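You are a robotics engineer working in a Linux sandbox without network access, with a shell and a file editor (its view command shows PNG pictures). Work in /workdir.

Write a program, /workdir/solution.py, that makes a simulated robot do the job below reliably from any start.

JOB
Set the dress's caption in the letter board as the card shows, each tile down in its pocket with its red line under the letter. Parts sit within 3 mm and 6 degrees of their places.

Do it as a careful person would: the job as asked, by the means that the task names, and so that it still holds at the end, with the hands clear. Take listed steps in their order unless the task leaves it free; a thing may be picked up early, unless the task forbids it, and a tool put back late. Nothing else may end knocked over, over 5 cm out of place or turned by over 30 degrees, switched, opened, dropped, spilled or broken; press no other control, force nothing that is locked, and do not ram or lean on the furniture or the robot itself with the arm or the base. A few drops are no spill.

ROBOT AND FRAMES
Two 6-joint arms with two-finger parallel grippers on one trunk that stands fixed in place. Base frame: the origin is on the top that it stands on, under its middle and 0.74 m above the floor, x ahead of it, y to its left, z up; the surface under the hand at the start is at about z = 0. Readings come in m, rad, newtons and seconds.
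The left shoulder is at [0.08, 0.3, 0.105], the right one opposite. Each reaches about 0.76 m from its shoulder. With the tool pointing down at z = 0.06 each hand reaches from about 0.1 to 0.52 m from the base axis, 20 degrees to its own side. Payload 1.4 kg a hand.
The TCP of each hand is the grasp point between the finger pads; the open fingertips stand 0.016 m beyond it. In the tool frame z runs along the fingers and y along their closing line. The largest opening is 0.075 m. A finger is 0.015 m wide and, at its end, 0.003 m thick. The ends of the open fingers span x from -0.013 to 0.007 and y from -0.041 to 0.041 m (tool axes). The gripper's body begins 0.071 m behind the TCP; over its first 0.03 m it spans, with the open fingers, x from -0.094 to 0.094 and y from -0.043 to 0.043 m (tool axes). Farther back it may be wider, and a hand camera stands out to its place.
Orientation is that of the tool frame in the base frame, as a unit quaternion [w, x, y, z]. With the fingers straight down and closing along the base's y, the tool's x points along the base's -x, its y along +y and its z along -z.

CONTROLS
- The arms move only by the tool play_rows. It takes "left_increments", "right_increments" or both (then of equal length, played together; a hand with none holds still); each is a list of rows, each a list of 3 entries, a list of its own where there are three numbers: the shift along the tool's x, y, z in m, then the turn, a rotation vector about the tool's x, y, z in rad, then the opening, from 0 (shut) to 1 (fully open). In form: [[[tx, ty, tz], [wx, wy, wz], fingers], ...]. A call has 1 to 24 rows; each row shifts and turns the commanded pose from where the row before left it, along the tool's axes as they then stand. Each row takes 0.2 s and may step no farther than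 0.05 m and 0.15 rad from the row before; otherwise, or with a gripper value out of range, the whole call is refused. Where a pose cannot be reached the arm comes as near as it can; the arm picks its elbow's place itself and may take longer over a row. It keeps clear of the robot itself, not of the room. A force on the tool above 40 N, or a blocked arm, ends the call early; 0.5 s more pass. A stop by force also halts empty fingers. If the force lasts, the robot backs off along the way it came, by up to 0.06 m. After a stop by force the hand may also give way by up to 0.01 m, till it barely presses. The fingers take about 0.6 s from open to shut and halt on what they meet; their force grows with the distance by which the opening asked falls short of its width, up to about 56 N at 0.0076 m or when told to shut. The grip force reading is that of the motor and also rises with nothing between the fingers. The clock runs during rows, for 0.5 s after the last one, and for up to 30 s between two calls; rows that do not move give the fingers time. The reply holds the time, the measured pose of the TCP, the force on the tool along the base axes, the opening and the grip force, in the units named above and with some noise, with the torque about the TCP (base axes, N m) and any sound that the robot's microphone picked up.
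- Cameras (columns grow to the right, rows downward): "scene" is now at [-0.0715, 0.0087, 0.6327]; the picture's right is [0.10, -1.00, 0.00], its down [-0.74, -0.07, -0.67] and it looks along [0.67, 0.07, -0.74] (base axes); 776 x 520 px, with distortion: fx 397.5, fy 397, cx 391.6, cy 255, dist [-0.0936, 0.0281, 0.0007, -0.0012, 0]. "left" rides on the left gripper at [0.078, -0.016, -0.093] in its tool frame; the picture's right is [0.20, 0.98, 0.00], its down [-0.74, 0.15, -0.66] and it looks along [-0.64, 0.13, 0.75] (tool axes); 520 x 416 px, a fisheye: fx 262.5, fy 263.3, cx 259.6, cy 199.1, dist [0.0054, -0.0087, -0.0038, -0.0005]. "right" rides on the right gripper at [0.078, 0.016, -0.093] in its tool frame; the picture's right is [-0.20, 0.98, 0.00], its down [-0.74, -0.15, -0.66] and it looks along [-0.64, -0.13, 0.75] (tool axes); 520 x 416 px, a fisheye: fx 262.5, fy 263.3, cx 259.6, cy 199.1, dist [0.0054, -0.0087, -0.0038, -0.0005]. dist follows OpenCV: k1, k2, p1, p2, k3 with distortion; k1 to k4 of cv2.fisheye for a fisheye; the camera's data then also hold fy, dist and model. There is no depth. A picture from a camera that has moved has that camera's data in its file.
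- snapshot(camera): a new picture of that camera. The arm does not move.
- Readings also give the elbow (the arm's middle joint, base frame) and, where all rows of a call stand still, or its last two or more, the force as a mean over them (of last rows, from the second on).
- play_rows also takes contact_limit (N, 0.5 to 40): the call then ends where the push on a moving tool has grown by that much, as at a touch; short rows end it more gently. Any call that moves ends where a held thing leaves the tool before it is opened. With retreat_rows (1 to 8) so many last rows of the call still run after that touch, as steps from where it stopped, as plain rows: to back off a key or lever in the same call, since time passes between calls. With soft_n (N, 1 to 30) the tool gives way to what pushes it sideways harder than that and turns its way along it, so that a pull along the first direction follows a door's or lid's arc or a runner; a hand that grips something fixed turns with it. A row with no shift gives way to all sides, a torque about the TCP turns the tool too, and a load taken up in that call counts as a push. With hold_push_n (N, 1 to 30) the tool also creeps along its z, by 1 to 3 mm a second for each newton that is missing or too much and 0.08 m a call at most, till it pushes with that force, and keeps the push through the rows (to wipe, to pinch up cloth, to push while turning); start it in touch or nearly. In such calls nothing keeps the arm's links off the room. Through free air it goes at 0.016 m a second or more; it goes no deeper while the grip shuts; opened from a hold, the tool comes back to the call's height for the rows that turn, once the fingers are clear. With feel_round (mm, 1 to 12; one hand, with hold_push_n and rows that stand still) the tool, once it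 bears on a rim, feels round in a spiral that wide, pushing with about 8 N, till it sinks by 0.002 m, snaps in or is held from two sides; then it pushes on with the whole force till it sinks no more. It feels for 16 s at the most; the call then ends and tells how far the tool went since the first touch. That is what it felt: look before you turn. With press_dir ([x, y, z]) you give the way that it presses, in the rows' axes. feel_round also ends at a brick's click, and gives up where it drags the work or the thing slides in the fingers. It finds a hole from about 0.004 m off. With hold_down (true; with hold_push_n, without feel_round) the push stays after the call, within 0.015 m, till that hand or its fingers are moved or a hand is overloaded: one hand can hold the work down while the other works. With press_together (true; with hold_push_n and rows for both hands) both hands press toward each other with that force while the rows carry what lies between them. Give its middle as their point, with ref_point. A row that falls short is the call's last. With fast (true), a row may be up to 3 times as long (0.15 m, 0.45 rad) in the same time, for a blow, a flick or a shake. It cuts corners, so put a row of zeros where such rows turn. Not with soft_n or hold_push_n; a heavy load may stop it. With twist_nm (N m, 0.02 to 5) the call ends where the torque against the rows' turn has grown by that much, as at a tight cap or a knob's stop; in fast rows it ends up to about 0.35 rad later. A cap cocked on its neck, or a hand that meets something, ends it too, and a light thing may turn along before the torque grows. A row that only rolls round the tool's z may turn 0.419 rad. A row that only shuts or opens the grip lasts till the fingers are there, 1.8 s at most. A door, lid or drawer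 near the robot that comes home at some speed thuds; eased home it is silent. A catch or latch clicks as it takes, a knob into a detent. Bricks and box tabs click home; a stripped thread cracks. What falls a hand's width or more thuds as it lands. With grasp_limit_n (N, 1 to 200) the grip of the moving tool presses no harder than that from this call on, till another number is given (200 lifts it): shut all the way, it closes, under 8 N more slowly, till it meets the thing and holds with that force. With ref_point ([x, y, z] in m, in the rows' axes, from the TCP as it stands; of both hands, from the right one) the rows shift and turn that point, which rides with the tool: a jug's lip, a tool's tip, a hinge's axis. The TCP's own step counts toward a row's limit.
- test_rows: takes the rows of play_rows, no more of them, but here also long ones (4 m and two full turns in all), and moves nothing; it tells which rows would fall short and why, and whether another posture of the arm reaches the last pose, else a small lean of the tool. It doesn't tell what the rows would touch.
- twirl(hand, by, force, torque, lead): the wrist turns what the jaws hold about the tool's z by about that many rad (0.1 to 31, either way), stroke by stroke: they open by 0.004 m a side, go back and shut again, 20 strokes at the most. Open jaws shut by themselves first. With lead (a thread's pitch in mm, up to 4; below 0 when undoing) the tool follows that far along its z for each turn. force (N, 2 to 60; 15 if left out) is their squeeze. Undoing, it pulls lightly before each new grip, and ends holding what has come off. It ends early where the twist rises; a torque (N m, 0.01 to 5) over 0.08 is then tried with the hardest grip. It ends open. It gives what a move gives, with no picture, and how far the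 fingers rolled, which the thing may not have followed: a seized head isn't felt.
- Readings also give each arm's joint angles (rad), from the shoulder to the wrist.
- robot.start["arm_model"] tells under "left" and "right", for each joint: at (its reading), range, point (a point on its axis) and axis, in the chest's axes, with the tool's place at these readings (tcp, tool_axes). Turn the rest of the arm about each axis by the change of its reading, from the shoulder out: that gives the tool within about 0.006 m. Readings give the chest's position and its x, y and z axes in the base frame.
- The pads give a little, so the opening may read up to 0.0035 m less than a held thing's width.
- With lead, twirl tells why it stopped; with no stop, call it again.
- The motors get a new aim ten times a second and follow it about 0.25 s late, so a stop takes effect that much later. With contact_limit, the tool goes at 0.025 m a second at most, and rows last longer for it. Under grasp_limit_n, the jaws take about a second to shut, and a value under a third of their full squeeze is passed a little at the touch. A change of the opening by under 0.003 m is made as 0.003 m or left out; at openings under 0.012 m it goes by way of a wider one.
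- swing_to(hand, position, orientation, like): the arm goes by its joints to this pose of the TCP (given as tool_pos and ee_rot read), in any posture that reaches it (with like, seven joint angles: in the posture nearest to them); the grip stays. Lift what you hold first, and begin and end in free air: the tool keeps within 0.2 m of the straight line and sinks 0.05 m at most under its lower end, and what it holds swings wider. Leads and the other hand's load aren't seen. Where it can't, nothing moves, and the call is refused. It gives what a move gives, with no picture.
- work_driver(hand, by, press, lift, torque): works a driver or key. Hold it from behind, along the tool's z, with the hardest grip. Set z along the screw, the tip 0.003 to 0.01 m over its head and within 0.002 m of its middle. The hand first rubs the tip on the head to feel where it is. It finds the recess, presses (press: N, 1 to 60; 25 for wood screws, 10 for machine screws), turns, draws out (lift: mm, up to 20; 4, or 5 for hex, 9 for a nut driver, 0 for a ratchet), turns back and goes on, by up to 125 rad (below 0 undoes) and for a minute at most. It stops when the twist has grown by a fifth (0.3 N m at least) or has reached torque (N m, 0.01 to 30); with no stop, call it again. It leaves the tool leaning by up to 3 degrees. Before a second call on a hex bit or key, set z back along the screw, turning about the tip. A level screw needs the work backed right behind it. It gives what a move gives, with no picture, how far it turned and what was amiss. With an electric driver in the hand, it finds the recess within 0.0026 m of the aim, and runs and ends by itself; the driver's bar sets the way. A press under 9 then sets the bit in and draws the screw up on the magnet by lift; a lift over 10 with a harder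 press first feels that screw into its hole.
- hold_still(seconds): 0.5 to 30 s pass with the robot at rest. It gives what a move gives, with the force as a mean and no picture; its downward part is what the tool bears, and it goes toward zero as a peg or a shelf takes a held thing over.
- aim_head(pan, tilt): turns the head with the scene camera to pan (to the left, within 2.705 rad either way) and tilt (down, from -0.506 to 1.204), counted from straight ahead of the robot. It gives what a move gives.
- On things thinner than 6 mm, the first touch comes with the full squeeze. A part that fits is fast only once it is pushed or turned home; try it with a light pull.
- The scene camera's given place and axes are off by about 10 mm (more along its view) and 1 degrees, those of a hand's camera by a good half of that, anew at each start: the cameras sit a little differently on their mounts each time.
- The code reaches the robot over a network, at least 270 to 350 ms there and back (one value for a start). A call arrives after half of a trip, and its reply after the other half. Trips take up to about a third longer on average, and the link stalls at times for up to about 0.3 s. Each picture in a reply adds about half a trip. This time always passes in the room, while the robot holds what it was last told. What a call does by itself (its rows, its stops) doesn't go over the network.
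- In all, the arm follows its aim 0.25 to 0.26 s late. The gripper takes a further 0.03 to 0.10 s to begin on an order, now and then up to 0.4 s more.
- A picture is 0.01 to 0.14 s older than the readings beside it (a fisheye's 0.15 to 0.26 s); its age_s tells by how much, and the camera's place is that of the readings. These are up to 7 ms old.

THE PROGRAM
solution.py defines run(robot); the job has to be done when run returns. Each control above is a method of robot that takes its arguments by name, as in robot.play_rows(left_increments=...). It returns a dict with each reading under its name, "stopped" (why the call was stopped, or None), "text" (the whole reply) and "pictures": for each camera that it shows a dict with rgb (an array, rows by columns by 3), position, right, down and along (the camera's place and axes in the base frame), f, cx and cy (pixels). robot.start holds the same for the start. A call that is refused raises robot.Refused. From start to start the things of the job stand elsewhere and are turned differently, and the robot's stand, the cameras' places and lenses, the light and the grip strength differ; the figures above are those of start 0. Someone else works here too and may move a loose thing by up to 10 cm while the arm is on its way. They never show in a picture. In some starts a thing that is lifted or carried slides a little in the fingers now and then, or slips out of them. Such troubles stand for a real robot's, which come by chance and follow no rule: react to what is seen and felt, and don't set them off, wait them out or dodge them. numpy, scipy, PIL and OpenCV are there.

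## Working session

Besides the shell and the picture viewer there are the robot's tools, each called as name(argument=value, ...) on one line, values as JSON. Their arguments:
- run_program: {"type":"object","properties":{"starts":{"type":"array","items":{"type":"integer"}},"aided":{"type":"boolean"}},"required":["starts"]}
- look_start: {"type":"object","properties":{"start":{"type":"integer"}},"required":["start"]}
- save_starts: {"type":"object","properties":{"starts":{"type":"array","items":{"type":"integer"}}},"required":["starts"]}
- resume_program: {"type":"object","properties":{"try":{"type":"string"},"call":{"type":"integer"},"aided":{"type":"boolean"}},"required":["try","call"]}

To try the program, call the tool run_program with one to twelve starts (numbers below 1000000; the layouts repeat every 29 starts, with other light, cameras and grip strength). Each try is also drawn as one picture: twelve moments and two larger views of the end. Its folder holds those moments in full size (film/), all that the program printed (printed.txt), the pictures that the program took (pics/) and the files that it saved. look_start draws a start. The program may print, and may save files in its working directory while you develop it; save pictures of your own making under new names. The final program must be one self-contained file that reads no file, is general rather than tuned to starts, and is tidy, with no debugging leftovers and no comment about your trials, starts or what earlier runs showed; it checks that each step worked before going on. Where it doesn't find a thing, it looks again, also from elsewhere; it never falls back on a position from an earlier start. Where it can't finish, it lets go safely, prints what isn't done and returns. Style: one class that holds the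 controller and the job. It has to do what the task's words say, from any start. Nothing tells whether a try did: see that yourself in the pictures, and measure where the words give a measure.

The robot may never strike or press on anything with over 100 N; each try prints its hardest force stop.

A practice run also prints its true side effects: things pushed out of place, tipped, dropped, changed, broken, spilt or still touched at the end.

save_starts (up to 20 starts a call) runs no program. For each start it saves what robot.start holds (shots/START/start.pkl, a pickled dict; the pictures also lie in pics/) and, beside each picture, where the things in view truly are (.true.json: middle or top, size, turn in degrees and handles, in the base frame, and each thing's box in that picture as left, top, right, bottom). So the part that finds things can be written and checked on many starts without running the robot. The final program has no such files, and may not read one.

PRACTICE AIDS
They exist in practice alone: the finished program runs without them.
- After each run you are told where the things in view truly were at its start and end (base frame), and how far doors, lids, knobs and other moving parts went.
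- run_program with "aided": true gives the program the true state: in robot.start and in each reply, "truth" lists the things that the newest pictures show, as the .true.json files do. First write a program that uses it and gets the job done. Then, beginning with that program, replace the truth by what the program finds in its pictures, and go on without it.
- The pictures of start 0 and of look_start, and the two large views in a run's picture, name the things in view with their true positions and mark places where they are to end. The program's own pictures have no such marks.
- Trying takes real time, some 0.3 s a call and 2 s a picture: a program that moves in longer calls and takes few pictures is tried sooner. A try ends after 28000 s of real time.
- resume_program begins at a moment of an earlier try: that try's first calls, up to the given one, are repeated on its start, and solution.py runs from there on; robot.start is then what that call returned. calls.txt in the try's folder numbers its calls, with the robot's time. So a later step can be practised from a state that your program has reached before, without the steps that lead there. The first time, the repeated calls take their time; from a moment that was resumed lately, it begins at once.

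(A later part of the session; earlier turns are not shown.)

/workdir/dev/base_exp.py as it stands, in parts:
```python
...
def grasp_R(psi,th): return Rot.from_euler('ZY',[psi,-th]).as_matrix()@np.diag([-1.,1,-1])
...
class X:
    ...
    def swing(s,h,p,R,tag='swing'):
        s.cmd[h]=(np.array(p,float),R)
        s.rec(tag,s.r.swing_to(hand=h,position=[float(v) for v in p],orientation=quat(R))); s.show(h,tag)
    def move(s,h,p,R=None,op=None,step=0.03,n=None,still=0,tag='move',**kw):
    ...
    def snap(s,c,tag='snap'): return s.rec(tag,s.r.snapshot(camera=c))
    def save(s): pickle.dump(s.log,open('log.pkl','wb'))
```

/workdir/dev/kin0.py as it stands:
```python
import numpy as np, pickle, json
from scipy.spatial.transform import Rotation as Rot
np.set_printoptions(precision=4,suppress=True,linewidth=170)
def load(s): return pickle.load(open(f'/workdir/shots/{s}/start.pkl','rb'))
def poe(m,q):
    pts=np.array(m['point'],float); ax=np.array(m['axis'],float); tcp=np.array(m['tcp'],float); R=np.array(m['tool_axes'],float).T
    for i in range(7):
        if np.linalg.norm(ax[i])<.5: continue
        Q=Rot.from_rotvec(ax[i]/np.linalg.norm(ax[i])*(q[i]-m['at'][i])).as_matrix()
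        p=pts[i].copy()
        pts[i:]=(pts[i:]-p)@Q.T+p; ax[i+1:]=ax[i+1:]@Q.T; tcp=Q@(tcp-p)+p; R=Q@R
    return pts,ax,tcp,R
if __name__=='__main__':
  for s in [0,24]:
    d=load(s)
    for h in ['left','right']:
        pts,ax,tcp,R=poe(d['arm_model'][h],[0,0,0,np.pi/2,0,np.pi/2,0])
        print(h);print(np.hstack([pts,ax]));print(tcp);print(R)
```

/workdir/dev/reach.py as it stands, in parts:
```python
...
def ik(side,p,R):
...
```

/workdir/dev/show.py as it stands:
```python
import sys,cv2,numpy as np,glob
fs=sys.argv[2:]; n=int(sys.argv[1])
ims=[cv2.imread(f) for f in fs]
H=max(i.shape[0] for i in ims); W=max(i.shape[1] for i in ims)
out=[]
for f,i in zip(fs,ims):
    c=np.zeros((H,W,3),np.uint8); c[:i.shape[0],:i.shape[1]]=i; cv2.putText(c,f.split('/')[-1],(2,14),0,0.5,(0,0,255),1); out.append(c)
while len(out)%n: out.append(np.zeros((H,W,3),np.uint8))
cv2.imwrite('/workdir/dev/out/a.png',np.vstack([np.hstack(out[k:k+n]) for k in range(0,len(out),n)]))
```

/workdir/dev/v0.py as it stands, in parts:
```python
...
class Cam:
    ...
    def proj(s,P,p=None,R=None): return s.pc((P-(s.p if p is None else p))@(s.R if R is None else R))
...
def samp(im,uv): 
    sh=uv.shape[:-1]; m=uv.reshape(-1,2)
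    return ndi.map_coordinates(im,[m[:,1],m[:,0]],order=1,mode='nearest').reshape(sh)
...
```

View /workdir/dev/out/a.png

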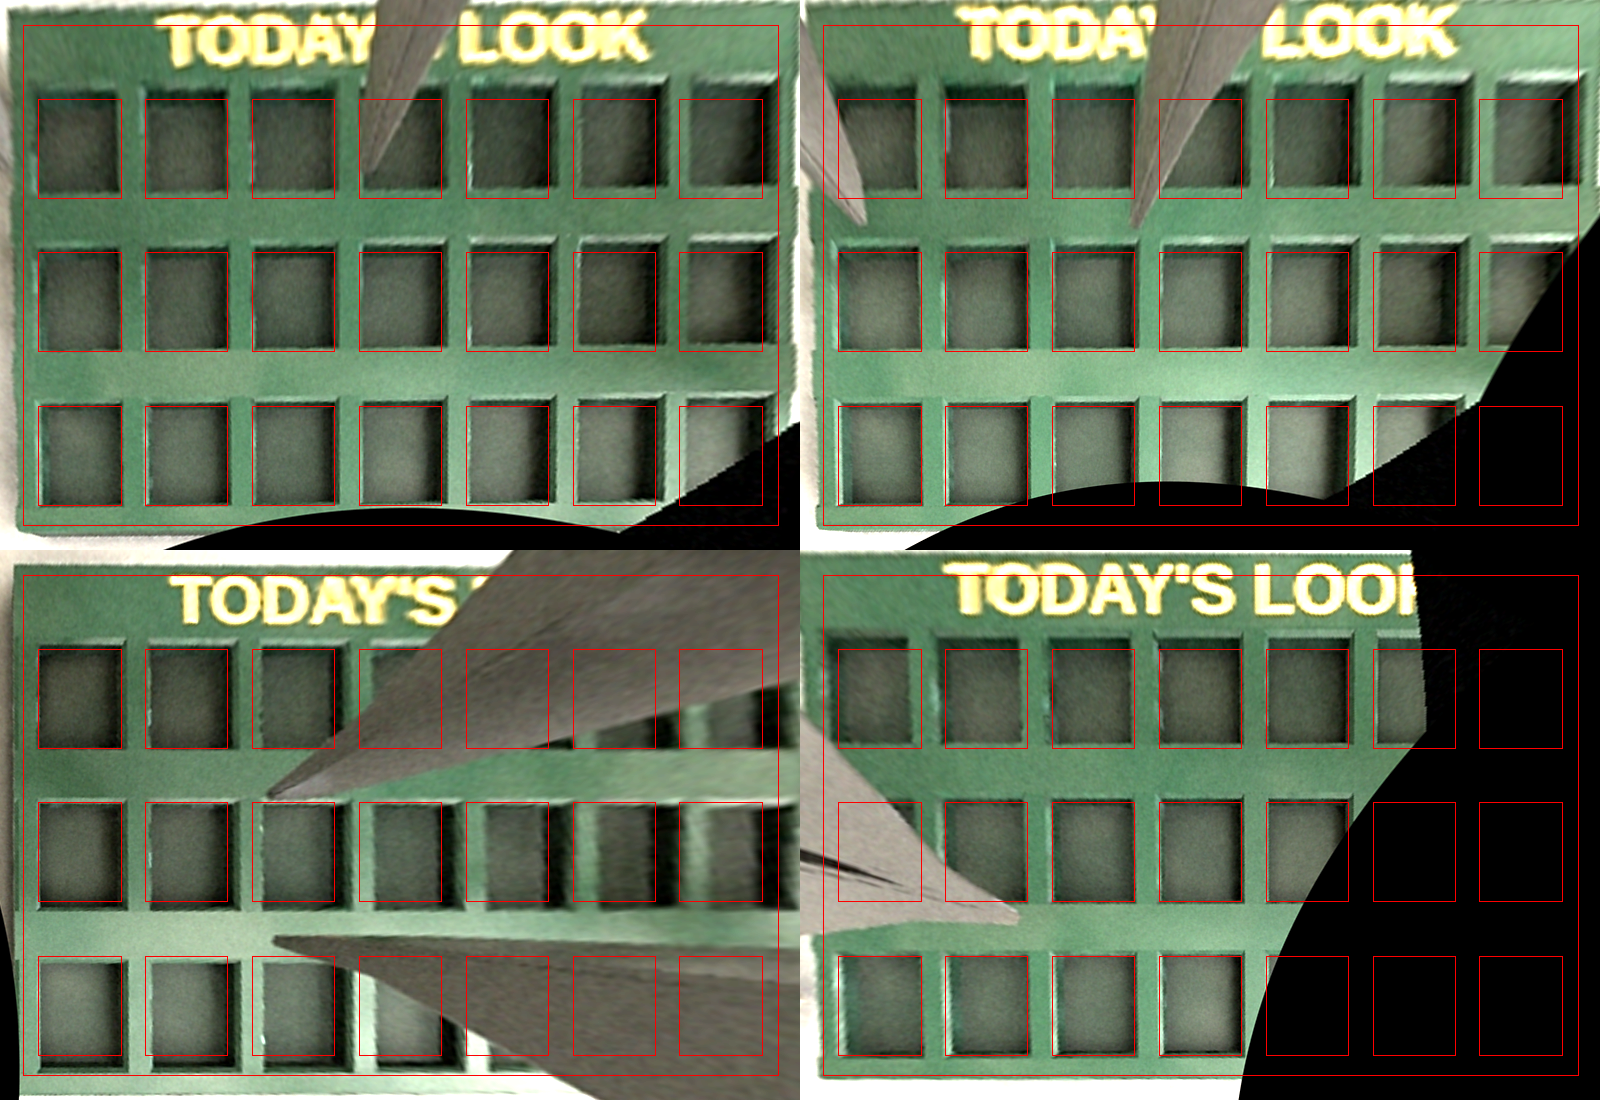

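```bash
cd /workdir; cat > dev/calib_board.py <<'E'
from v0 import *
log=pickle.load(open('/workdir/runs/005_start0/log.pkl','rb'))
cams=[Cam(r['pictures']['left']) for t,c,r in log[1:] if 'left' in r.get('pictures',{})]
Rb=Rot.from_euler('z',-90,degrees=True).as_matrix(); pb=np.array([.48,0,0])
names='px py v0 w l zf ch zt oc ocv'.split()
g0=np.array([.041,.058,.046,.032,.040,.012,.0015,.019,0.001,0.])
def pose(c,x): return Rb.T@(c.p+x[:3]-pb), Rb.T@Rot.from_rotvec(x[3:]).as_matrix()@c.R
rows=[]
for i in range(-3,4):
    for j in range(3):
        for n in [(1,0),(-1,0),(0,1),(0,-1)]:
            for t in np.linspace(-.7,.7,5): rows.append((0,i,j,*n,t))
for n in [(1,0),(-1,0),(0,1),(0,-1)]:
    for t in np.linspace(-.95,.95,50): rows.append((1,0,0,*n,t))
S=np.array(rows)
def model(g,C):
    px,py,v0,w,l,zf,ch,zt,oc,ocv=g; out=S[:,0]>0; n=S[:,3:5]; t=np.column_stack([-n[:,1],n[:,0]])
    half=np.where(out[:,None],[.151,.1],[w/2,l/2]); c=np.where(out[:,None],0,np.column_stack([S[:,1]*px,v0-S[:,2]*py]))
    P=c+(n+t*S[:,5:6])*half; d=((C[:2]-P)*n).sum(1); h=C[2]-zt
    z=np.where(d<0,zf,np.where(d>h,zt,zt-ch)); off=np.where(d>h,ch,0)
    o=np.where(n[:,0]!=0,oc,ocv)
    z=np.where(out,np.where(d>0,0,np.where(-d>h,zt,zt-o)),z); off=np.where(out,np.where(-d>h,-o,0),off)
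    P=np.column_stack([P+n*off[:,None],z])
    Q=P+(C-P)*((zt-z)/(C[2]-z))[:,None]
    vis=out|np.all(abs(Q[:,:2]-c)<half+ch*1.01,1)
    return P,np.column_stack([t,0*z]),np.column_stack([np.where(out[:,None],-n,n),0*z]),vis,out,d
def measure(c,g,x,r):
    p,R=pose(c,x); P,T,N,vis,out,d=model(g,p); uv=c.proj(P,p,R); t=c.proj(P+T*1e-4,p,R)-uv; t/=np.linalg.norm(t,axis=1)[:,None]
    n=np.column_stack([-t[:,1],t[:,0]]); n*=np.sign(((c.proj(P+N*1e-4,p,R)-uv)*n).sum(1))[:,None]
    k=np.arange(-r-2,r+2.1,.5); q=uv[:,None,None]+k[None,:,None,None]*n[:,None,None]+np.arange(-2,3)[None,None,:,None]*t[:,None,None]
    prof=np.stack([samp(c.rgb[...,i].astype(np.float32),q).mean(2) for i in range(3)],-1)
    G=(prof[...,1]-prof[...,0])/(prof.mean(-1)+6)
    dG=ndi.gaussian_filter1d(G,2,axis=1,order=1)*2; dL=-ndi.gaussian_filter1d(prof.mean(-1),2,axis=1,order=1)*2/200
    E=np.where(out[:,None],dL,dG)[:,3:-3]; i=np.clip(E.argmax(1),1,E.shape[1]-2); a=np.arange(len(i)); e0,e1,e2=E[a,i-1],E[a,i],E[a,i+1]
    s=k[3:-3][i]+.5*np.clip(.5*(e0-e2)/(e0-2*e1+e2-1e-9),-1,1)
    ok=vis&(e1>.04)&(e1>=e0)&(e1>=e2)&(uv[:,1]>6)&(uv[:,1]<300)&(np.hypot(*(uv-c.c).T)<270)&(abs(uv[:,0]-260)<252)
    return ok,uv+n*s[:,None],n
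def res(c,g,x,m):
    p,R=pose(c,x); P=model(g,p)[0]; return ((c.proj(P,p,R)-m[1])*m[2]).sum(1)[m[0]]
if __name__=='__main__':
  X=pickle.load(open('out/cb.pkl','rb'))[1]
  for k,c in enumerate(cams): X[k][:3]+=-0.05*(c.p-[.45,.08,.019])*np.array([0,0,1])
  for r in [16,16,12,12,8,8,5,5]:
    for k,c in enumerate(cams):
        m=measure(c,g0,X[k],r); X[k]=least_squares(lambda x:res(c,g0,x,m),X[k],x_scale=[.01]*3+[.05]*3,loss='cauchy',f_scale=r/4).x
  for r in [5,4,3,3,3]:
    M=[measure(c,g0,x,r) for c,x in zip(cams,X)]
    f=lambda z:np.concatenate([res(c,z[:10],z[10+6*k:16+6*k],M[k]) for k,c in enumerate(cams)]+[(z[7:8]-.019)*1e3])
    o=least_squares(f,np.concatenate([g0]+X),x_scale=.003,loss='cauchy',f_scale=.5,max_nfev=30); z=o.x
    g0=z[:10];X=list(z[10:].reshape(-1,6)); print(dict(zip(names,np.round(g0*1e3,2).tolist())),np.median(abs(o.fun)),len(o.fun))
  ims=[]
  for k,c in enumerate(cams):
    print(X[k][:3]*1e3,np.degrees(X[k][3:]))
    p,R=pose(c,X[k]); im=np.clip(cv2.resize(c.rgb[:260,:,::-1],None,fx=1.5,fy=1.5)*2.5,0,255).astype(np.uint8)
    uv=c.proj(model(g0,p)[0],p,R)
    for u,ok in zip(uv,M[k][0]):
        if 0<u[0]<520 and 0<u[1]<260: cv2.circle(im,tuple(np.int32(np.round((u+.5)*1.5-.5))),1,(0,0,255) if ok else (255,0,0),-1)
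    ims.append(im)
  cv2.imwrite('out/a.png',np.vstack([np.hstack(ims[:2]),np.hstack(ims[2:4])]))
  pickle.dump((g0,X),open('out/cb2.pkl','wb'))
E
cd dev; time python3 calib_board.py
```

```text
{'px': 41.53, 'py': 59.36, 'v0': 48.74, 'w': 30.79, 'l': 38.49, 'zf': 8.23, 'ch': 0.93, 'zt': 14.69, 'oc': 2.82, 'ocv': 3.22} 0.3117479457234677 1600
{'px': 41.59, 'py': 59.46, 'v0': 48.89, 'w': 30.96, 'l': 38.56, 'zf': 8.61, 'ch': 0.74, 'zt': 14.93, 'oc': 2.48, 'ocv': 2.74} 0.29382895655899977 1638
{'px': 41.58, 'py': 59.46, 'v0': 48.88, 'w': 30.96, 'l': 38.55, 'zf': 8.56, 'ch': 0.79, 'zt': 14.91, 'oc': 2.54, 'ocv': 2.79} 0.2936186704446592 1644
{'px': 41.57, 'py': 59.45, 'v0': 48.86, 'w': 30.92, 'l': 38.54, 'zf': 8.49, 'ch': 0.8, 'zt': 14.83, 'oc': 2.61, 'ocv': 2.82} 0.29209585029663554 1643
{'px': 41.57, 'py': 59.45, 'v0': 48.86, 'w': 30.93, 'l': 38.54, 'zf': 8.51, 'ch': 0.82, 'zt': 14.86, 'oc': 2.62, 'ocv': 2.85} 0.29325537152205117 1644
[ 1.8454  1.3813 -8.7335] [ 1.2572  1.0999 -0.5724]
[ 2.4136  0.9384 -7.6165] [ 1.5494  1.2032 -0.3522]
[-0.223   1.2471 -8.2847] [ 1.0802  0.8719 -0.0915]
[  2.6477   2.4256 -12.292 ] [ 1.8669  1.3356 -0.3321]
[ 3.7586  4.7109 -9.7274] [ 1.7117  1.2783 -0.1264]
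real	0m5.118s
user	0m7.286s
sys	0m0.251s
```

View /workdir/dev/out/a.png

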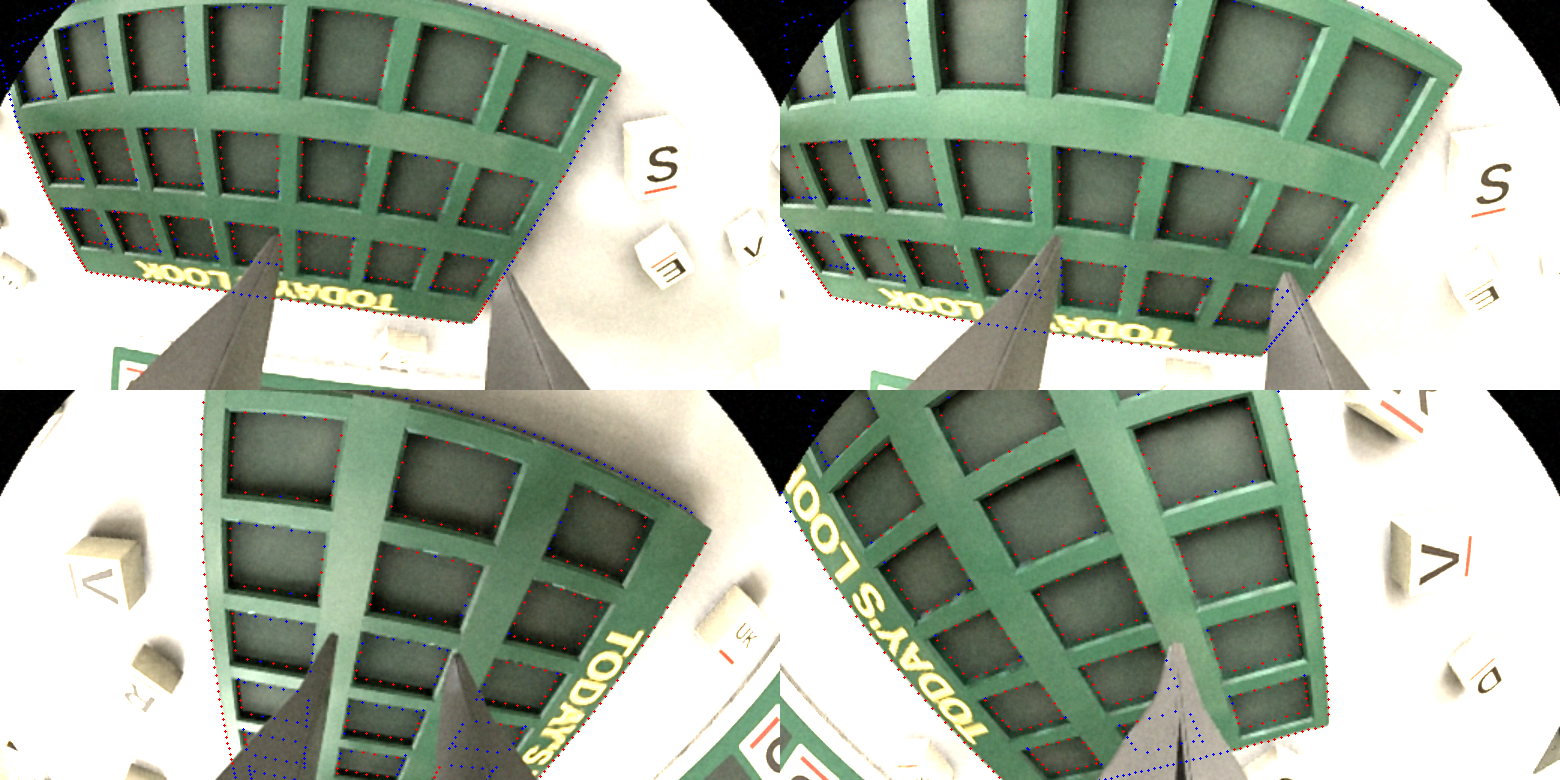

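```bash
cd /workdir/dev; cat > cb3.py <<'E'
from calib_board import *
import calib_board as cb
g0,X=pickle.load(open('out/cb2.pkl','rb'))
g0[:3]=[.042,.060,.049]; g0[8:]=[.001,0]
for r in [8,8,6,5,4,3,3,3]:
    M=[measure(c,g0,x,r) for c,x in zip(cams,X)]
    f=lambda z:np.concatenate([res(c,z[:10],z[10+6*k:16+6*k],M[k]) for k,c in enumerate(cams)]+[(z[0:1]-.042)*1e6])
    o=least_squares(f,np.concatenate([g0]+X),x_scale=.003,loss='soft_l1',f_scale=.5,max_nfev=30); z=o.x
    g0=z[:10];X=list(z[10:].reshape(-1,6)); print(dict(zip(names,np.round(g0*1e3,2).tolist())),np.median(abs(o.fun)),len(o.fun))
for k,c in enumerate(cams):
    print(X[k][:3]*1e3,np.degrees(X[k][3:]))
    p,R=pose(c,X[k]); P,T,N,vis,out,d=model(g0,p); m=measure(c,g0,X[k],7); e=((c.proj(P,p,R)-m[1])*m[2]).sum(1)
    print([ (n,np.round(np.median(d[s])*1e3),np.round(np.median(e[s]),1)) for n in [(1,0),(-1,0),(0,1),(0,-1)] for s in [m[0]&out&(S[:,3]==n[0])&(S[:,4]==n[1])] if s.sum()>3])
E
python3 cb3.py | sed 's/np.float64//g'
cd ..; cat dev/base_exp.py > solution.py; cat >> solution.py <<'E'
def run(robot):
    x=X(robot); h='left'
    def tr(*near):
        for t in x.last.get('truth',[]):
            if t['name']=='letter board' or any(np.hypot(t['centre'][0]-a,t['centre'][1]-b)<.05 for a,b in near): print('   truth',t['name'],t['centre'],t['yaw'],t['tilt'])
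    try:
        x.cmd[h]=x.pose(h)
        x.move(h,x.cmd[h][0],op=.6,still=3); x.snap(h)
        x.move(h,x.cmd[h][0],op=.3,still=3); x.snap(h)
        x.move(h,x.cmd[h][0],op=0.,still=4); x.snap(h)
        # V tile
        R=grasp_R(np.radians(-2),0)
        x.swing(h,[0.317,0.064,0.09],R); x.move(h,[0.317,0.064,0.07],op=.7,still=2); x.snap(h)
        x.move(h,[0.317,0.064,0.036],still=2); x.snap(h)
        x.move(h,x.cmd[h][0],op=0.,grasp_limit_n=15); x.snap(h); tr((.317,.064))
        x.move(h,[0.317,0.064,0.08],still=2); x.snap(h); tr((.317,.064))
        x.move(h,[0.409,0.126,0.08],grasp_R(0,0),still=2); x.snap(h); tr((.409,.126))
        x.move(h,[0.409,0.126,0.058],still=2); x.snap(h); tr((.409,.126))
        x.move(h,[0.409,0.126,0.042],step=.004,still=2); x.snap(h); tr((.409,.126))
        x.move(h,x.cmd[h][0],op=0.48); x.snap(h); tr((.409,.126))
        x.move(h,[0.409,0.126,0.09],still=2); x.snap(h); tr((.409,.126))
        # drag the UK tile with closed fingers
        x.snap('scene'); tr((.409,.126),(.644,.111))
    finally: x.save()
E
```

```text
{'px': 42.0, 'py': 60.09, 'v0': 49.86, 'w': 31.26, 'l': 38.81, 'zf': 11.59, 'ch': 0.29, 'zt': 17.23, 'oc': 0.07, 'ocv': 0.54} 0.3918669644335256 1659
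{'px': 42.0, 'py': 60.09, 'v0': 49.9, 'w': 31.27, 'l': 38.85, 'zf': 11.63, 'ch': 0.46, 'zt': 17.44, 'oc': 0.25, 'ocv': 0.76} 0.3964854734832435 1675
{'px': 42.0, 'py': 60.09, 'v0': 49.96, 'w': 31.28, 'l': 38.9, 'zf': 11.34, 'ch': 0.47, 'zt': 17.27, 'oc': 0.27, 'ocv': 0.79} 0.3662747312309118 1658
{'px': 42.0, 'py': 60.07, 'v0': 49.91, 'w': 31.27, 'l': 38.88, 'zf': 11.44, 'ch': 0.49, 'zt': 17.38, 'oc': 0.29, 'ocv': 0.81} 0.3565148382476995 1647
{'px': 42.0, 'py': 60.07, 'v0': 49.89, 'w': 31.26, 'l': 38.85, 'zf': 11.54, 'ch': 0.63, 'zt': 17.6, 'oc': 0.46, 'ocv': 0.97} 0.3454785090408916 1645
{'px': 42.0, 'py': 60.06, 'v0': 49.86, 'w': 31.23, 'l': 38.8, 'zf': 11.59, 'ch': 0.74, 'zt': 17.73, 'oc': 0.58, 'ocv': 1.13} 0.34411878037171284 1641
{'px': 42.0, 'py': 60.05, 'v0': 49.85, 'w': 31.22, 'l': 38.8, 'zf': 11.64, 'ch': 0.72, 'zt': 17.76, 'oc': 0.56, 'ocv': 1.1} 0.3433709218709592 1643
{'px': 42.0, 'py': 60.05, 'v0': 49.85, 'w': 31.23, 'l': 38.8, 'zf': 11.64, 'ch': 0.72, 'zt': 17.76, 'oc': 0.56, 'ocv': 1.1} 0.34671750266101126 1644
[ 1.011   1.8904 -4.2808] [ 1.2584  1.0692 -0.59  ]
[((1, 0), (-205.0), (-0.3)), ((-1, 0), (-97.0), (0.2)), ((0, 1), (-228.0), (-0.0)), ((0, -1), (28.0), (-0.1))]
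[ 1.8297  1.6055 -3.6206] [ 1.5334  1.1535 -0.3998]
[((1, 0), (-205.0), (-0.2)), ((-1, 0), (-97.0), (-0.1)), ((0, 1), (-208.0), (0.0)), ((0, -1), (8.0), (0.2))]
[-0.2402  2.8304 -3.7455] [ 1.1     0.8263 -0.1297]
[((1, 0), (-311.0), (-1.1)), ((0, 1), (-135.0), (0.1)), ((0, -1), (-65.0), (-0.2))]
[ 2.6104  1.9073 -7.8692] [ 1.935   1.3621 -0.324 ]
[((-1, 0), (-175.0), (-0.2)), ((0, 1), (-161.0), (-0.1)), ((0, -1), (-39.0), (0.2))]
[ 3.6681  4.7269 -5.6128] [ 1.7338  1.3069 -0.117 ]
[((1, 0), (-159.0), (0.6)), ((-1, 0), (-143.0), (-0.2)), ((0, 1), (-162.0), (0.0))]
```

run_program(starts=[0], aided=true)

```text
start 0: the program ran to its end; ended at 31 s after 26 calls; force stops 0; side effects: none; picture: runs/006_start0/film.png
truly, at the start (base frame, m): letter board middle [0.48, 0.0, 0.01], turned -90.0 degrees; letter tile middle [0.317, 0.064, 0.01], turned -92.0 degrees; letter tile middle [0.467, -0.334, 0.01], turned 106.0 degrees; letter tile middle [0.428, -0.226, 0.01], turned 10.0 degrees; letter tile middle [0.442, 0.334, 0.01], turned 153.0 degrees; letter tile middle [0.445, -0.398, 0.01], turned -42.0 degrees; letter tile middle [0.422, 0.428, 0.01], turned -55.0 degrees; letter tile middle [0.27, 0.154, 0.01], turned 35.0 degrees; letter tile middle [0.327, -0.011, 0.01], turned 143.0 degrees; letter tile middle [0.483, 0.266, 0.01], turned -24.0 degrees; letter tile middle [0.418, 0.202, 0.01], turned 124.0 degrees; letter tile middle [0.615, -0.286, 0.01], turned -35.0 degrees; letter tile middle [0.576, -0.375, 0.01], turned -124.0 degrees; letter tile middle [0.536, -0.278, 0.01], turned -11.0 degrees; letter tile middle [0.261, -0.254, 0.01], turned -78.0 degrees; letter tile middle [0.644, 0.111, 0.01], turned -12.0 degrees
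truly, at the end (base frame, m): letter board middle [0.48, 0.0, 0.01], turned -90.0 degrees; letter tile middle [0.318, 0.082, 0.01], turned -92.0 degrees; letter tile middle [0.467, -0.334, 0.01], turned 106.0 degrees; letter tile middle [0.428, -0.226, 0.01], turned 10.0 degrees; letter tile middle [0.442, 0.334, 0.01], turned 153.0 degrees; letter tile middle [0.445, -0.398, 0.01], turned -42.0 degrees; letter tile middle [0.422, 0.428, 0.01], turned -55.0 degrees; letter tile middle [0.27, 0.154, 0.01], turned 35.0 degrees; letter tile middle [0.327, -0.011, 0.01], turned 143.0 degrees; letter tile middle [0.483, 0.266, 0.01], turned -24.0 degrees; letter tile middle [0.418, 0.202, 0.01], turned 124.0 degrees; letter tile middle [0.615, -0.286, 0.01], turned -35.0 degrees; letter tile middle [0.576, -0.375, 0.01], turned -124.0 degrees; letter tile middle [0.536, -0.278, 0.01], turned -11.0 degrees; letter tile middle [0.261, -0.254, 0.01], turned -78.0 degrees; letter tile middle [0.644, 0.111, 0.01], turned -12.0 degrees
move t 1.7 p [0.3979 0.2964 0.1141] err mm [ 0.1 -0.4  0. ] deg [-0.   -0.   -0.11] F [0.4, -0.9, 0.1] w 0.045 0.0 None []
move t 4.1 p [0.3979 0.2966 0.1141] err mm [ 0.1 -0.2  0. ] deg [-0.   -0.   -0.11] F [0.7, -0.7, -0.5] w 0.023 0.1 None []
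move t 6.8 p [0.3979 0.2964 0.1141] err mm [ 0.1 -0.4  0. ] deg [-0.   -0.   -0.11] F [-0.4, 0.3, 0.3] w 0.0 43.1 None []
swing t 8.8 p [0.3164 0.0616 0.0874] err mm [-0.6 -2.4 -2.6] deg [-0.23  0.23 -0.06] F [0.9, -1.0, 1.5] w 0.0 42.8 None []
move t 10.2 p [0.3163 0.0623 0.0707] err mm [-0.7 -1.7  0.7] deg [-0.35 -0.11 -0.06] F [-0.4, -0.6, 0.8] w 0.052 0.0 None []
move t 12.4 p [0.3168 0.0621 0.0372] err mm [-0.2 -1.9  1.2] deg [-0.23  0.   -0.06] F [1.2, -0.8, 0.9] w 0.052 0.0 None []
move t 16.4 p [0.3167 0.0631 0.0364] err mm [-0.3 -0.9  0.4] deg [ 0.    0.   -0.06] F [-4.8, 4.3, -1.2] w 0.0115 0.1 stopped in row 1 (left hand): the held thing left the tool; the commanded pose is now the measured one []
   truth letter board [0.48, 0.0, 0.01] -90.0 0
   truth letter tile [0.318, 0.082, 0.01] -92.0 0
move t 18.7 p [0.3156 0.0634 0.0787] err mm [-1.4 -0.6 -1.3] deg [ 0.    0.   -0.06] F [0.7, 0.5, -1.4] w 0.0 0.8 None []
   truth letter board [0.48, 0.0, 0.01] -90.0 0
   truth letter tile [0.318, 0.082, 0.01] -92.0 0
move t 21.4 p [0.4101 0.1219 0.0826] err mm [ 1.1 -4.1  2.6] deg [-0.34 -0.69  0.  ] F [-1.5, 1.6, 0.0] w 0.0 0.2 None []
   truth letter board [0.48, 0.0, 0.01] -90.0 0
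move t 23.4 p [0.4095 0.1223 0.0608] err mm [ 0.5 -3.7  2.8] deg [-0.34 -0.34  0.  ] F [-0.4, -0.1, 0.8] w 0.0 0.2 None []
   truth letter board [0.48, 0.0, 0.01] -90.0 0
move t 26.0 p [0.4101 0.1225 0.0457] err mm [ 1.1 -3.5  3.7] deg [-0.46 -0.57  0.  ] F [0.4, -0.1, 0.2] w 0.0 0.8 None []
   truth letter board [0.48, 0.0, 0.01] -90.0 0
move t 27.8 p [0.4101 0.1227 0.0444] err mm [ 1.1 -3.3  2.4] deg [-0.23 -0.23 -0.11] F [6.1, -2.1, 1.1] w 0.036 0.1 None []
   truth letter board [0.48, 0.0, 0.01] -90.0 0
move t 30.0 p [0.4088 0.1241 0.0886] err mm [-0.2 -1.9 -1.4] deg [0.   0.11 0.  ] F [0.5, -0.2, -0.9] w 0.036 0.1 None []
   truth letter board [0.48, 0.0, 0.01] -90.0 0
   truth letter board [0.48, 0.0, 0.01] -90.0 0
   truth letter tile [0.644, 0.111, 0.01] -12.0 0
```

```bash
cd /workdir; ls runs/006_start0/pics/*left.png; python3 dev/show.py 3 $(ls runs/006_start0/pics/*left.png | sed -n 2,7p)
```

```text
runs/006_start0/pics/000_left.png
runs/006_start0/pics/002_left.png
runs/006_start0/pics/004_left.png
runs/006_start0/pics/007_left.png
runs/006_start0/pics/010_left.png
runs/006_start0/pics/013_left.png
runs/006_start0/pics/015_left.png
runs/006_start0/pics/018_left.png
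runs/006_start0/pics/020_left.png
runs/006_start0/pics/022_left.png
runs/006_start0/pics/025_left.png
runs/006_start0/pics/027_left.png
runs/006_start0/pics/030_left.png
```

View /workdir/dev/out/a.png

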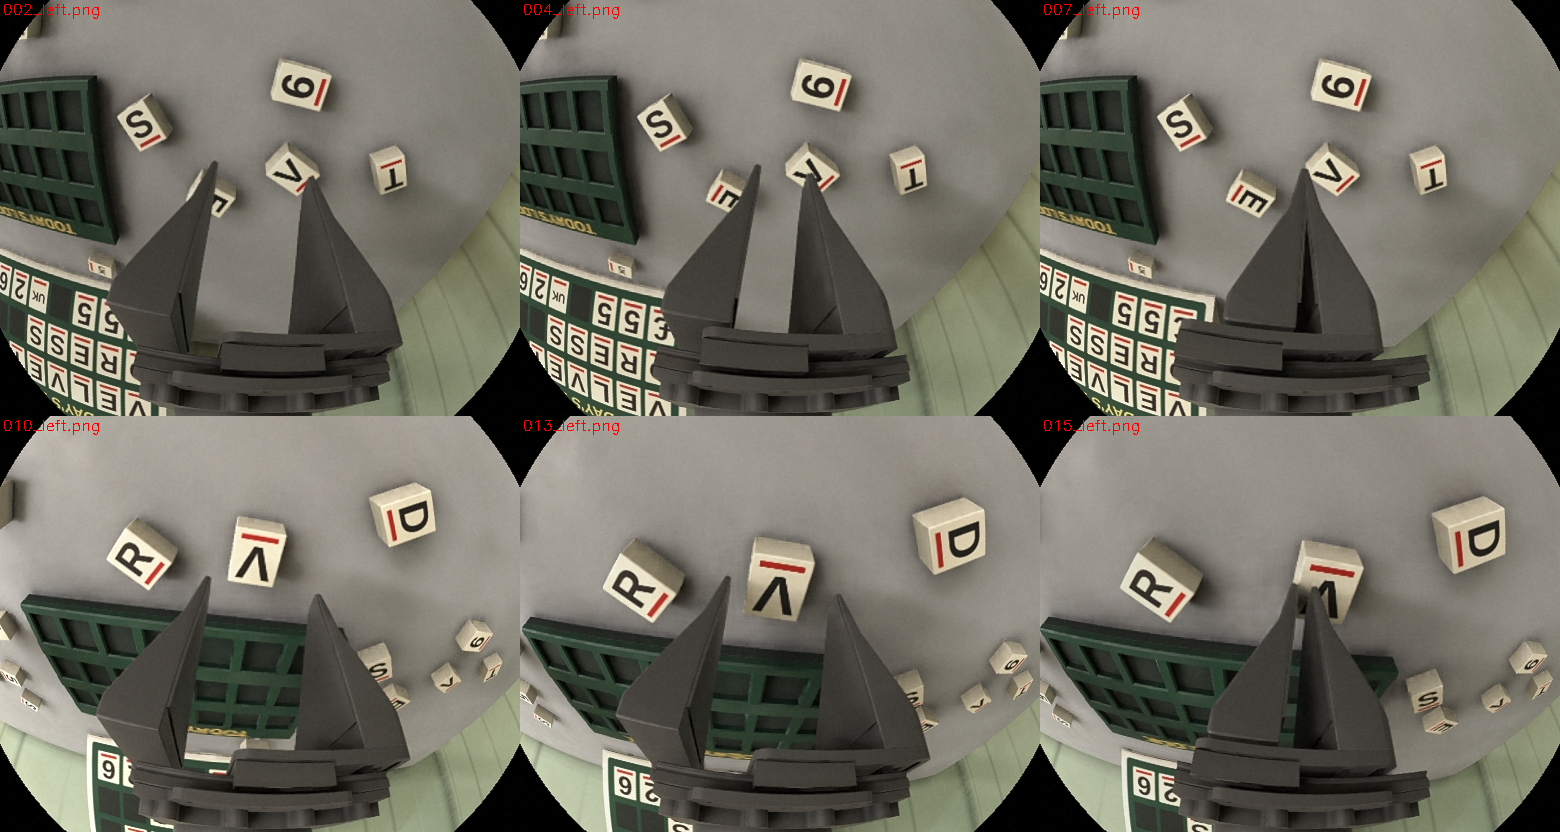

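```bash
cd /workdir/dev; python3 - <<'E'
from reach import *
def Rr(psi,phi,roll): return grasp_R(psi,phi)@Rot.from_euler('z',roll).as_matrix()
for roll in (1.75,-1.75):
  R=Rr(np.radians(-18),np.radians(40),roll)
  for z in (0.018,0.06):
    tip=np.array([0.644,0.111,z]); print(roll,z,ik(1,tip-0.016*R[:,2],R), R[:,0])
E
cd ..; cat dev/base_exp.py > solution.py; cat >> solution.py <<'E'
def run(robot):
    x=X(robot); h='left'
    def tr(*near):
        for t in x.last.get('truth',[]):
            if t['name']=='letter board' or any(np.hypot(t['centre'][0]-a,t['centre'][1]-b)<.05 for a,b in near): print('   truth',t['name'],t['centre'],t['yaw'],t['tilt'])
    try:
        x.cmd[h]=x.pose(h)
        R=grasp_R(np.radians(-2),0)
        x.swing(h,[0.317,0.064,0.09],R); x.move(h,[0.317,0.062,0.07],op=.7,still=2); x.snap(h)
        x.move(h,[0.317,0.062,0.024],still=2); x.snap(h)
        x.move(h,x.cmd[h][0],op=0.,grasp_limit_n=20); x.snap(h); tr((.317,.064))
        x.move(h,[0.317,0.064,0.07],still=2); x.snap(h); tr((.317,.064))
        x.move(h,[0.409,0.126,0.07],grasp_R(0,0),still=2); x.snap(h); tr((.409,.126))
        x.move(h,[0.409,0.126,0.046],still=2); x.snap(h); tr((.409,.126))
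        x.move(h,[0.409,0.126,0.030],step=.004,still=2); x.snap(h); tr((.409,.126))
        x.move(h,x.cmd[h][0],op=0.48); x.snap(h); tr((.409,.126))
        x.move(h,[0.409,0.126,0.09],still=2); x.snap(h); tr((.409,.126))
        # push the board with shut fingers in a pocket
        x.move(h,[0.409,0.042,0.08],op=0,still=2)
        x.move(h,[0.409,0.042,0.033],still=2); x.snap(h)
        for i in range(4):
            x.move(h,x.cmd[h][0]+[-0.008,0,0],step=.004,still=3); print(x.last['left_mean force']); x.snap(h); tr()
        x.move(h,x.cmd[h][0]+[0.01,0,0])
        x.move(h,x.cmd[h][0]+[0,0,0.06])
        R=grasp_R(np.radians(-18),np.radians(40))@Rot.from_euler('z',-1.75).as_matrix()
        tip=lambda *p:np.array(p)-0.016*R[:,2]
        x.swing(h,tip(0.55,0.14,0.12),R)
        x.move(h,tip(0.644,0.111,0.06),still=2); x.snap(h)
        for z in (0.035,0.028,0.023,0.018,0.013):
            x.move(h,tip(0.644,0.111,z),step=.004,still=3); print(x.last['left_mean force']); x.snap(h); tr((.644,.111))
        x.move(h,tip(0.634,0.131,0.013),step=.004,still=3); x.snap(h); tr((.644,.111))
        x.move(h,tip(0.624,0.151,0.013),step=.004,still=3); x.snap(h); tr((.644,.111))
        x.move(h,tip(0.62,0.151,0.07),still=3); x.snap(h); tr((.644,.111))
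        x.snap('scene')
    finally: x.save()
E
```

```text
1.75 0.018 (array([-0.4007,  0.785 ,  1.3586,  0.3017,  0.0556,  1.6836]), np.float64(0.07859365754920733)) [0.4339 0.8936 0.1146]
1.75 0.06 (array([-0.4007,  0.7378,  1.2686,  0.439 ,  0.0556,  1.6836]), np.float64(0.06672186952438863)) [0.4339 0.8936 0.1146]
-1.75 0.018 (array([-0.2247,  0.7855,  1.3576,  0.3023, -0.0575, -1.6814]), np.float64(0.07846301171271036)) [-0.1742 -0.978   0.1146]
-1.75 0.06 (array([-0.2247,  0.7383,  1.2676,  0.4395, -0.0575, -1.6814]), np.float64(0.06659411540871146)) [-0.1742 -0.978   0.1146]
```

run_program(starts=[0], aided=true)

```text
start 0: the program ran to its end; ended at 66 s after 52 calls; force stops 0; side effects: none; picture: runs/007_start0/film.png
truly, at the start (base frame, m): letter board middle [0.48, 0.0, 0.01], turned -90.0 degrees; letter tile middle [0.317, 0.064, 0.01], turned -92.0 degrees; letter tile middle [0.467, -0.334, 0.01], turned 106.0 degrees; letter tile middle [0.428, -0.226, 0.01], turned 10.0 degrees; letter tile middle [0.442, 0.334, 0.01], turned 153.0 degrees; letter tile middle [0.445, -0.398, 0.01], turned -42.0 degrees; letter tile middle [0.422, 0.428, 0.01], turned -55.0 degrees; letter tile middle [0.27, 0.154, 0.01], turned 35.0 degrees; letter tile middle [0.327, -0.011, 0.01], turned 143.0 degrees; letter tile middle [0.483, 0.266, 0.01], turned -24.0 degrees; letter tile middle [0.418, 0.202, 0.01], turned 124.0 degrees; letter tile middle [0.615, -0.286, 0.01], turned -35.0 degrees; letter tile middle [0.576, -0.375, 0.01], turned -124.0 degrees; letter tile middle [0.536, -0.278, 0.01], turned -11.0 degrees; letter tile middle [0.261, -0.254, 0.01], turned -78.0 degrees; letter tile middle [0.644, 0.111, 0.01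], turned -12.0 degrees
truly, at the end (base frame, m): letter board middle [0.48, 0.0, 0.01], turned -90.0 degrees; letter tile middle [0.409, 0.126, 0.022], turned -90.0 degrees; letter tile middle [0.467, -0.334, 0.01], turned 106.0 degrees; letter tile middle [0.428, -0.226, 0.01], turned 10.0 degrees; letter tile middle [0.442, 0.334, 0.01], turned 153.0 degrees; letter tile middle [0.445, -0.398, 0.01], turned -42.0 degrees; letter tile middle [0.422, 0.428, 0.01], turned -55.0 degrees; letter tile middle [0.27, 0.154, 0.01], turned 35.0 degrees; letter tile middle [0.327, -0.011, 0.01], turned 143.0 degrees; letter tile middle [0.483, 0.266, 0.01], turned -24.0 degrees; letter tile middle [0.418, 0.202, 0.01], turned 124.0 degrees; letter tile middle [0.615, -0.286, 0.01], turned -35.0 degrees; letter tile middle [0.576, -0.375, 0.01], turned -124.0 degrees; letter tile middle [0.536, -0.278, 0.01], turned -11.0 degrees; letter tile middle [0.261, -0.254, 0.01], turned -78.0 degrees; letter tile middle [0.651, 0.11, 0.01], turned -10.0 degrees
15.5  0.8 -1.3] deg [-0.34 -3.09  0.57] F [4.3, 0.6, 1.1] w 0.0 43.4 None []
[7.5, -1.72, 0.24]
   truth letter board [0.48, 0.0, 0.01] -90.0 0
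move t 38.1 p [0.3934 0.0434 0.0318] err mm [ 6.4  1.4 -1.2] deg [ 0.23 -1.95  0.34] F [-2.7, 2.0, -1.2] w 0.0 43.1 None []
move t 39.4 p [0.3879 0.0447 0.0924] err mm [ 0.9  2.7 -0.6] deg [ 0.46 -0.46  0.23] F [-6.9, 5.9, -3.6] w 0.0 43.0 None []
swing t 40.9 p [0.5413 0.1436 0.1303] err mm [ 1.1  0.4 -2. ] deg [ 0.28  0.01 -0.02] F [4.7, -0.3, 0.4] w 0.0 42.8 None []
move t 43.0 p [0.6336 0.1151 0.0733] err mm [-0.6  0.9  1. ] deg [-0.03 -0.55 -0.26] F [-3.2, 1.3, -0.4] w 0.0 42.9 None []
move t 46.4 p [0.6343 0.1144 0.0512] err mm [0.1 0.2 3.9] deg [ 0.04 -0.29 -0.17] F [-0.1, -0.5, 1.2] w 0.0 43.5 None []
[0.1, 0.27, 1.14]
   truth letter board [0.48, 0.0, 0.01] -90.0 0
   truth letter tile [0.644, 0.111, 0.01] -12.0 0
move t 48.7 p [0.6339 0.1145 0.0442] err mm [-0.3  0.3  3.9] deg [ 0.04 -0.29 -0.17] F [0.8, 0.4, 1.0] w 0.0 43.6 None []
[0.55, 0.08, 1.12]
   truth letter board [0.48, 0.0, 0.01] -90.0 0
   truth letter tile [0.644, 0.111, 0.01] -12.0 0
move t 51.1 p [0.6352 0.1138 0.0418] err mm [ 1.  -0.4  6.5] deg [-0.03 -0.55 -0.26] F [-1.1, 0.3, 1.1] w 0.0 43.0 None []
[-0.75, 0.64, 1.29]
   truth letter board [0.48, 0.0, 0.01] -90.0 0
   truth letter tile [0.644, 0.111, 0.01] -12.0 0
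move t 53.4 p [0.6372 0.1137 0.0415] err mm [ 3.  -0.5 11.2] deg [-0.2  -1.3  -0.16] F [0.9, -0.3, 1.3] w 0.0 43.2 None []
[1.02, -0.09, 1.52]
   truth letter board [0.48, 0.0, 0.01] -90.0 0
   truth letter tile [0.644, 0.111, 0.01] -12.0 0
move t 55.8 p [0.6393 0.1128 0.0409] err mm [ 5.1 -1.4 15.6] deg [-0.42 -2.34 -0.24] F [-0.4, 0.0, 1.7] w 0.0 42.5 None []
[-1.4, 0.2, 2.23]
   truth letter board [0.48, 0.0, 0.01] -90.0 0
   truth letter tile [0.644, 0.111, 0.01] -12.0 0
move t 59.1 p [0.634  0.1292 0.0408] err mm [ 9.8 -5.  15.5] deg [-1.15 -3.34 -0.32] F [2.2, -1.2, 1.4] w 0.0 43.1 None []
   truth letter board [0.48, 0.0, 0.01] -90.0 0
   truth letter tile [0.644, 0.114, 0.012] -12.0 7
move t 62.3 p [0.6188 0.1527 0.0357] err mm [ 4.6 -1.5 10.4] deg [-0.6  -1.78 -0.09] F [0.7, -0.3, 0.1] w 0.0 43.1 None []
   truth letter board [0.48, 0.0, 0.01] -90.0 0
   truth letter tile [0.651, 0.11, 0.01] -10.0 0
move t 64.7 p [0.608  0.1541 0.0795] err mm [-2.2 -0.1 -2.8] deg [-0.05  0.16 -0.07] F [0.7, -0.5, -0.4] w 0.0 43.3 None []
   truth letter board [0.48, 0.0, 0.01] -90.0 0
   truth letter tile [0.651, 0.11, 0.01] -10.0 0
```

```bash
cd /workdir; head -44 runs/007_start0/printed.txt | cut -c1-170| grep -v 'board \[0.48, 0.0, 0.01\] -90.0 0'; python3 dev/show.py 3 $(ls runs/007_start0/pics/*left.png | sed -n '5p;7p;8p;10p;15p;16p;20p;22p;23p')
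```

```text
swing t 1.4 p [0.3171 0.0614 0.0884] err mm [ 0.1 -2.6 -1.6] deg [ 0.    0.   -0.06] F [-1.6, 2.5, -2.2] w 0.075 0.1 None []
move t 2.8 p [0.317  0.0612 0.0705] err mm [ 0.  -0.8  0.5] deg [-0.23 -0.11 -0.29] F [0.2, -0.5, 0.7] w 0.053 0.0 None []
move t 4.9 p [0.3158 0.0624 0.0262] err mm [-1.2  0.4  2.2] deg [-0.35 -0.22 -0.18] F [-0.4, 0.3, -0.5] w 0.053 0.0 None []
move t 8.1 p [0.315  0.0627 0.0243] err mm [-2.   0.7  0.3] deg [ 0.11 -0.   -0.18] F [-1.8, 2.1, 0.2] w 0.0295 17.2 None []
   truth letter tile [0.317, 0.068, 0.01] -92.0 0
move t 10.4 p [0.3163 0.0637 0.0669] err mm [-0.7 -0.3 -3.1] deg [ 0.12  0.11 -0.06] F [0.0, 0.0, 0.1] w 0.0295 16.7 None []
   truth letter tile [0.318, 0.068, 0.053] -92.0 0
move t 12.9 p [0.4088 0.1243 0.0715] err mm [-0.2 -1.7  1.5] deg [-0.23 -0.46  0.  ] F [-2.6, 0.6, -1.1] w 0.0295 16.4 None []
   truth letter tile [0.409, 0.127, 0.058] -90.0 1
move t 14.9 p [0.4092 0.1255 0.0483] err mm [ 0.2 -0.5  2.3] deg [-0.11 -0.23 -0.11] F [0.4, -0.4, 0.3] w 0.0295 16.5 None []
   truth letter tile [0.409, 0.128, 0.034] -90.0 0
move t 17.6 p [0.4094 0.1241 0.0355] err mm [ 0.4 -1.9  5.5] deg [-0.57 -0.46 -0.11] F [0.4, -0.9, 1.3] w 0.0295 17.0 None []
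   truth letter tile [0.409, 0.127, 0.022] -90.0 0
move t 19.4 p [0.4096 0.1244 0.0349] err mm [ 0.6 -1.6  4.9] deg [-0.57 -0.34 -0.11] F [-0.9, 0.2, 1.4] w 0.0365 0.0 None []
   truth letter tile [0.409, 0.127, 0.022] -90.0 0
move t 21.7 p [0.4094 0.1253 0.0883] err mm [ 0.4 -0.7 -1.7] deg [-0.46  0.23 -0.11] F [-1.0, -0.6, -0.8] w 0.0365 0.0 None []
   truth letter tile [0.409, 0.127, 0.022] -90.0 0
move t 24.2 p [0.4134 0.0373 0.0838] err mm [ 4.4 -4.7  3.8] deg [-0.69 -1.26  0.  ] F [7.5, -4.6, 1.9] w 0.0125 0.3 None []
move t 25.9 p [0.4087 0.0401 0.0319] err mm [-0.3 -1.9 -1.1] deg [0.23 0.34 0.  ] F [2.5, -1.8, 0.5] w 0.0 42.6 None []
move t 28.5 p [0.4011 0.0433 0.0316] err mm [ 0.1  1.3 -1.4] deg [0.23 0.34 0.11] F [2.9, -1.3, -0.1] w 0.0 42.8 None []
[3.99, -2.24, 0.3]
move t 31.1 p [0.3948 0.0437 0.0307] err mm [ 1.8  1.7 -2.3] deg [0.   0.11 0.11] F [3.0, -0.4, 1.2] w 0.0 42.9 None []
[5.21, -2.83, 0.45]
move t 33.9 p [0.3936 0.0434 0.0312] err mm [ 8.6  1.4 -1.8] deg [-0.34 -1.49  0.34] F [4.3, -1.2, -0.4] w 0.0 43.3 None []
[6.07, -1.8, 0.77]
move t 36.5 p [0.3925 0.0428 0.0317] err mm [15.5  0.8 -1.3] deg [-0.34 -3.09  0.57] F [4.3, 0.6, 1.1] w 0.0 43.4 None []
[7.5, -1.72, 0.24]
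move t 38.1 p [0.3934 0.0434 0.0318] err mm [ 6.4  1.4 -1.2] deg [ 0.23 -1.95  0.34] F [-2.7, 2.0, -1.2] w 0.0 43.1 None []
move t 39.4 p [0.3879 0.0447 0.0924] err mm [ 0.9  2.7 -0.6] deg [ 0.46 -0.46  0.23] F [-6.9, 5.9, -3.6] w 0.0 43.0 None []
swing t 40.9 p [0.5413 0.1436 0.1303] err mm [ 1.1  0.4 -2. ] deg [ 0.28  0.01 -0.02] F [4.7, -0.3, 0.4] w 0.0 42.8 None []
move t 43.0 p [0.6336 0.1151 0.0733] err mm [-0.6  0.9  1. ] deg [-0.03 -0.55 -0.26] F [-3.2, 1.3, -0.4] w 0.0 42.9 None []
move t 46.4 p [0.6343 0.1144 0.0512] err mm [0.1 0.2 3.9] deg [ 0.04 -0.29 -0.17] F [-0.1, -0.5, 1.2] w 0.0 43.5 None []
[0.1, 0.27, 1.14]
```

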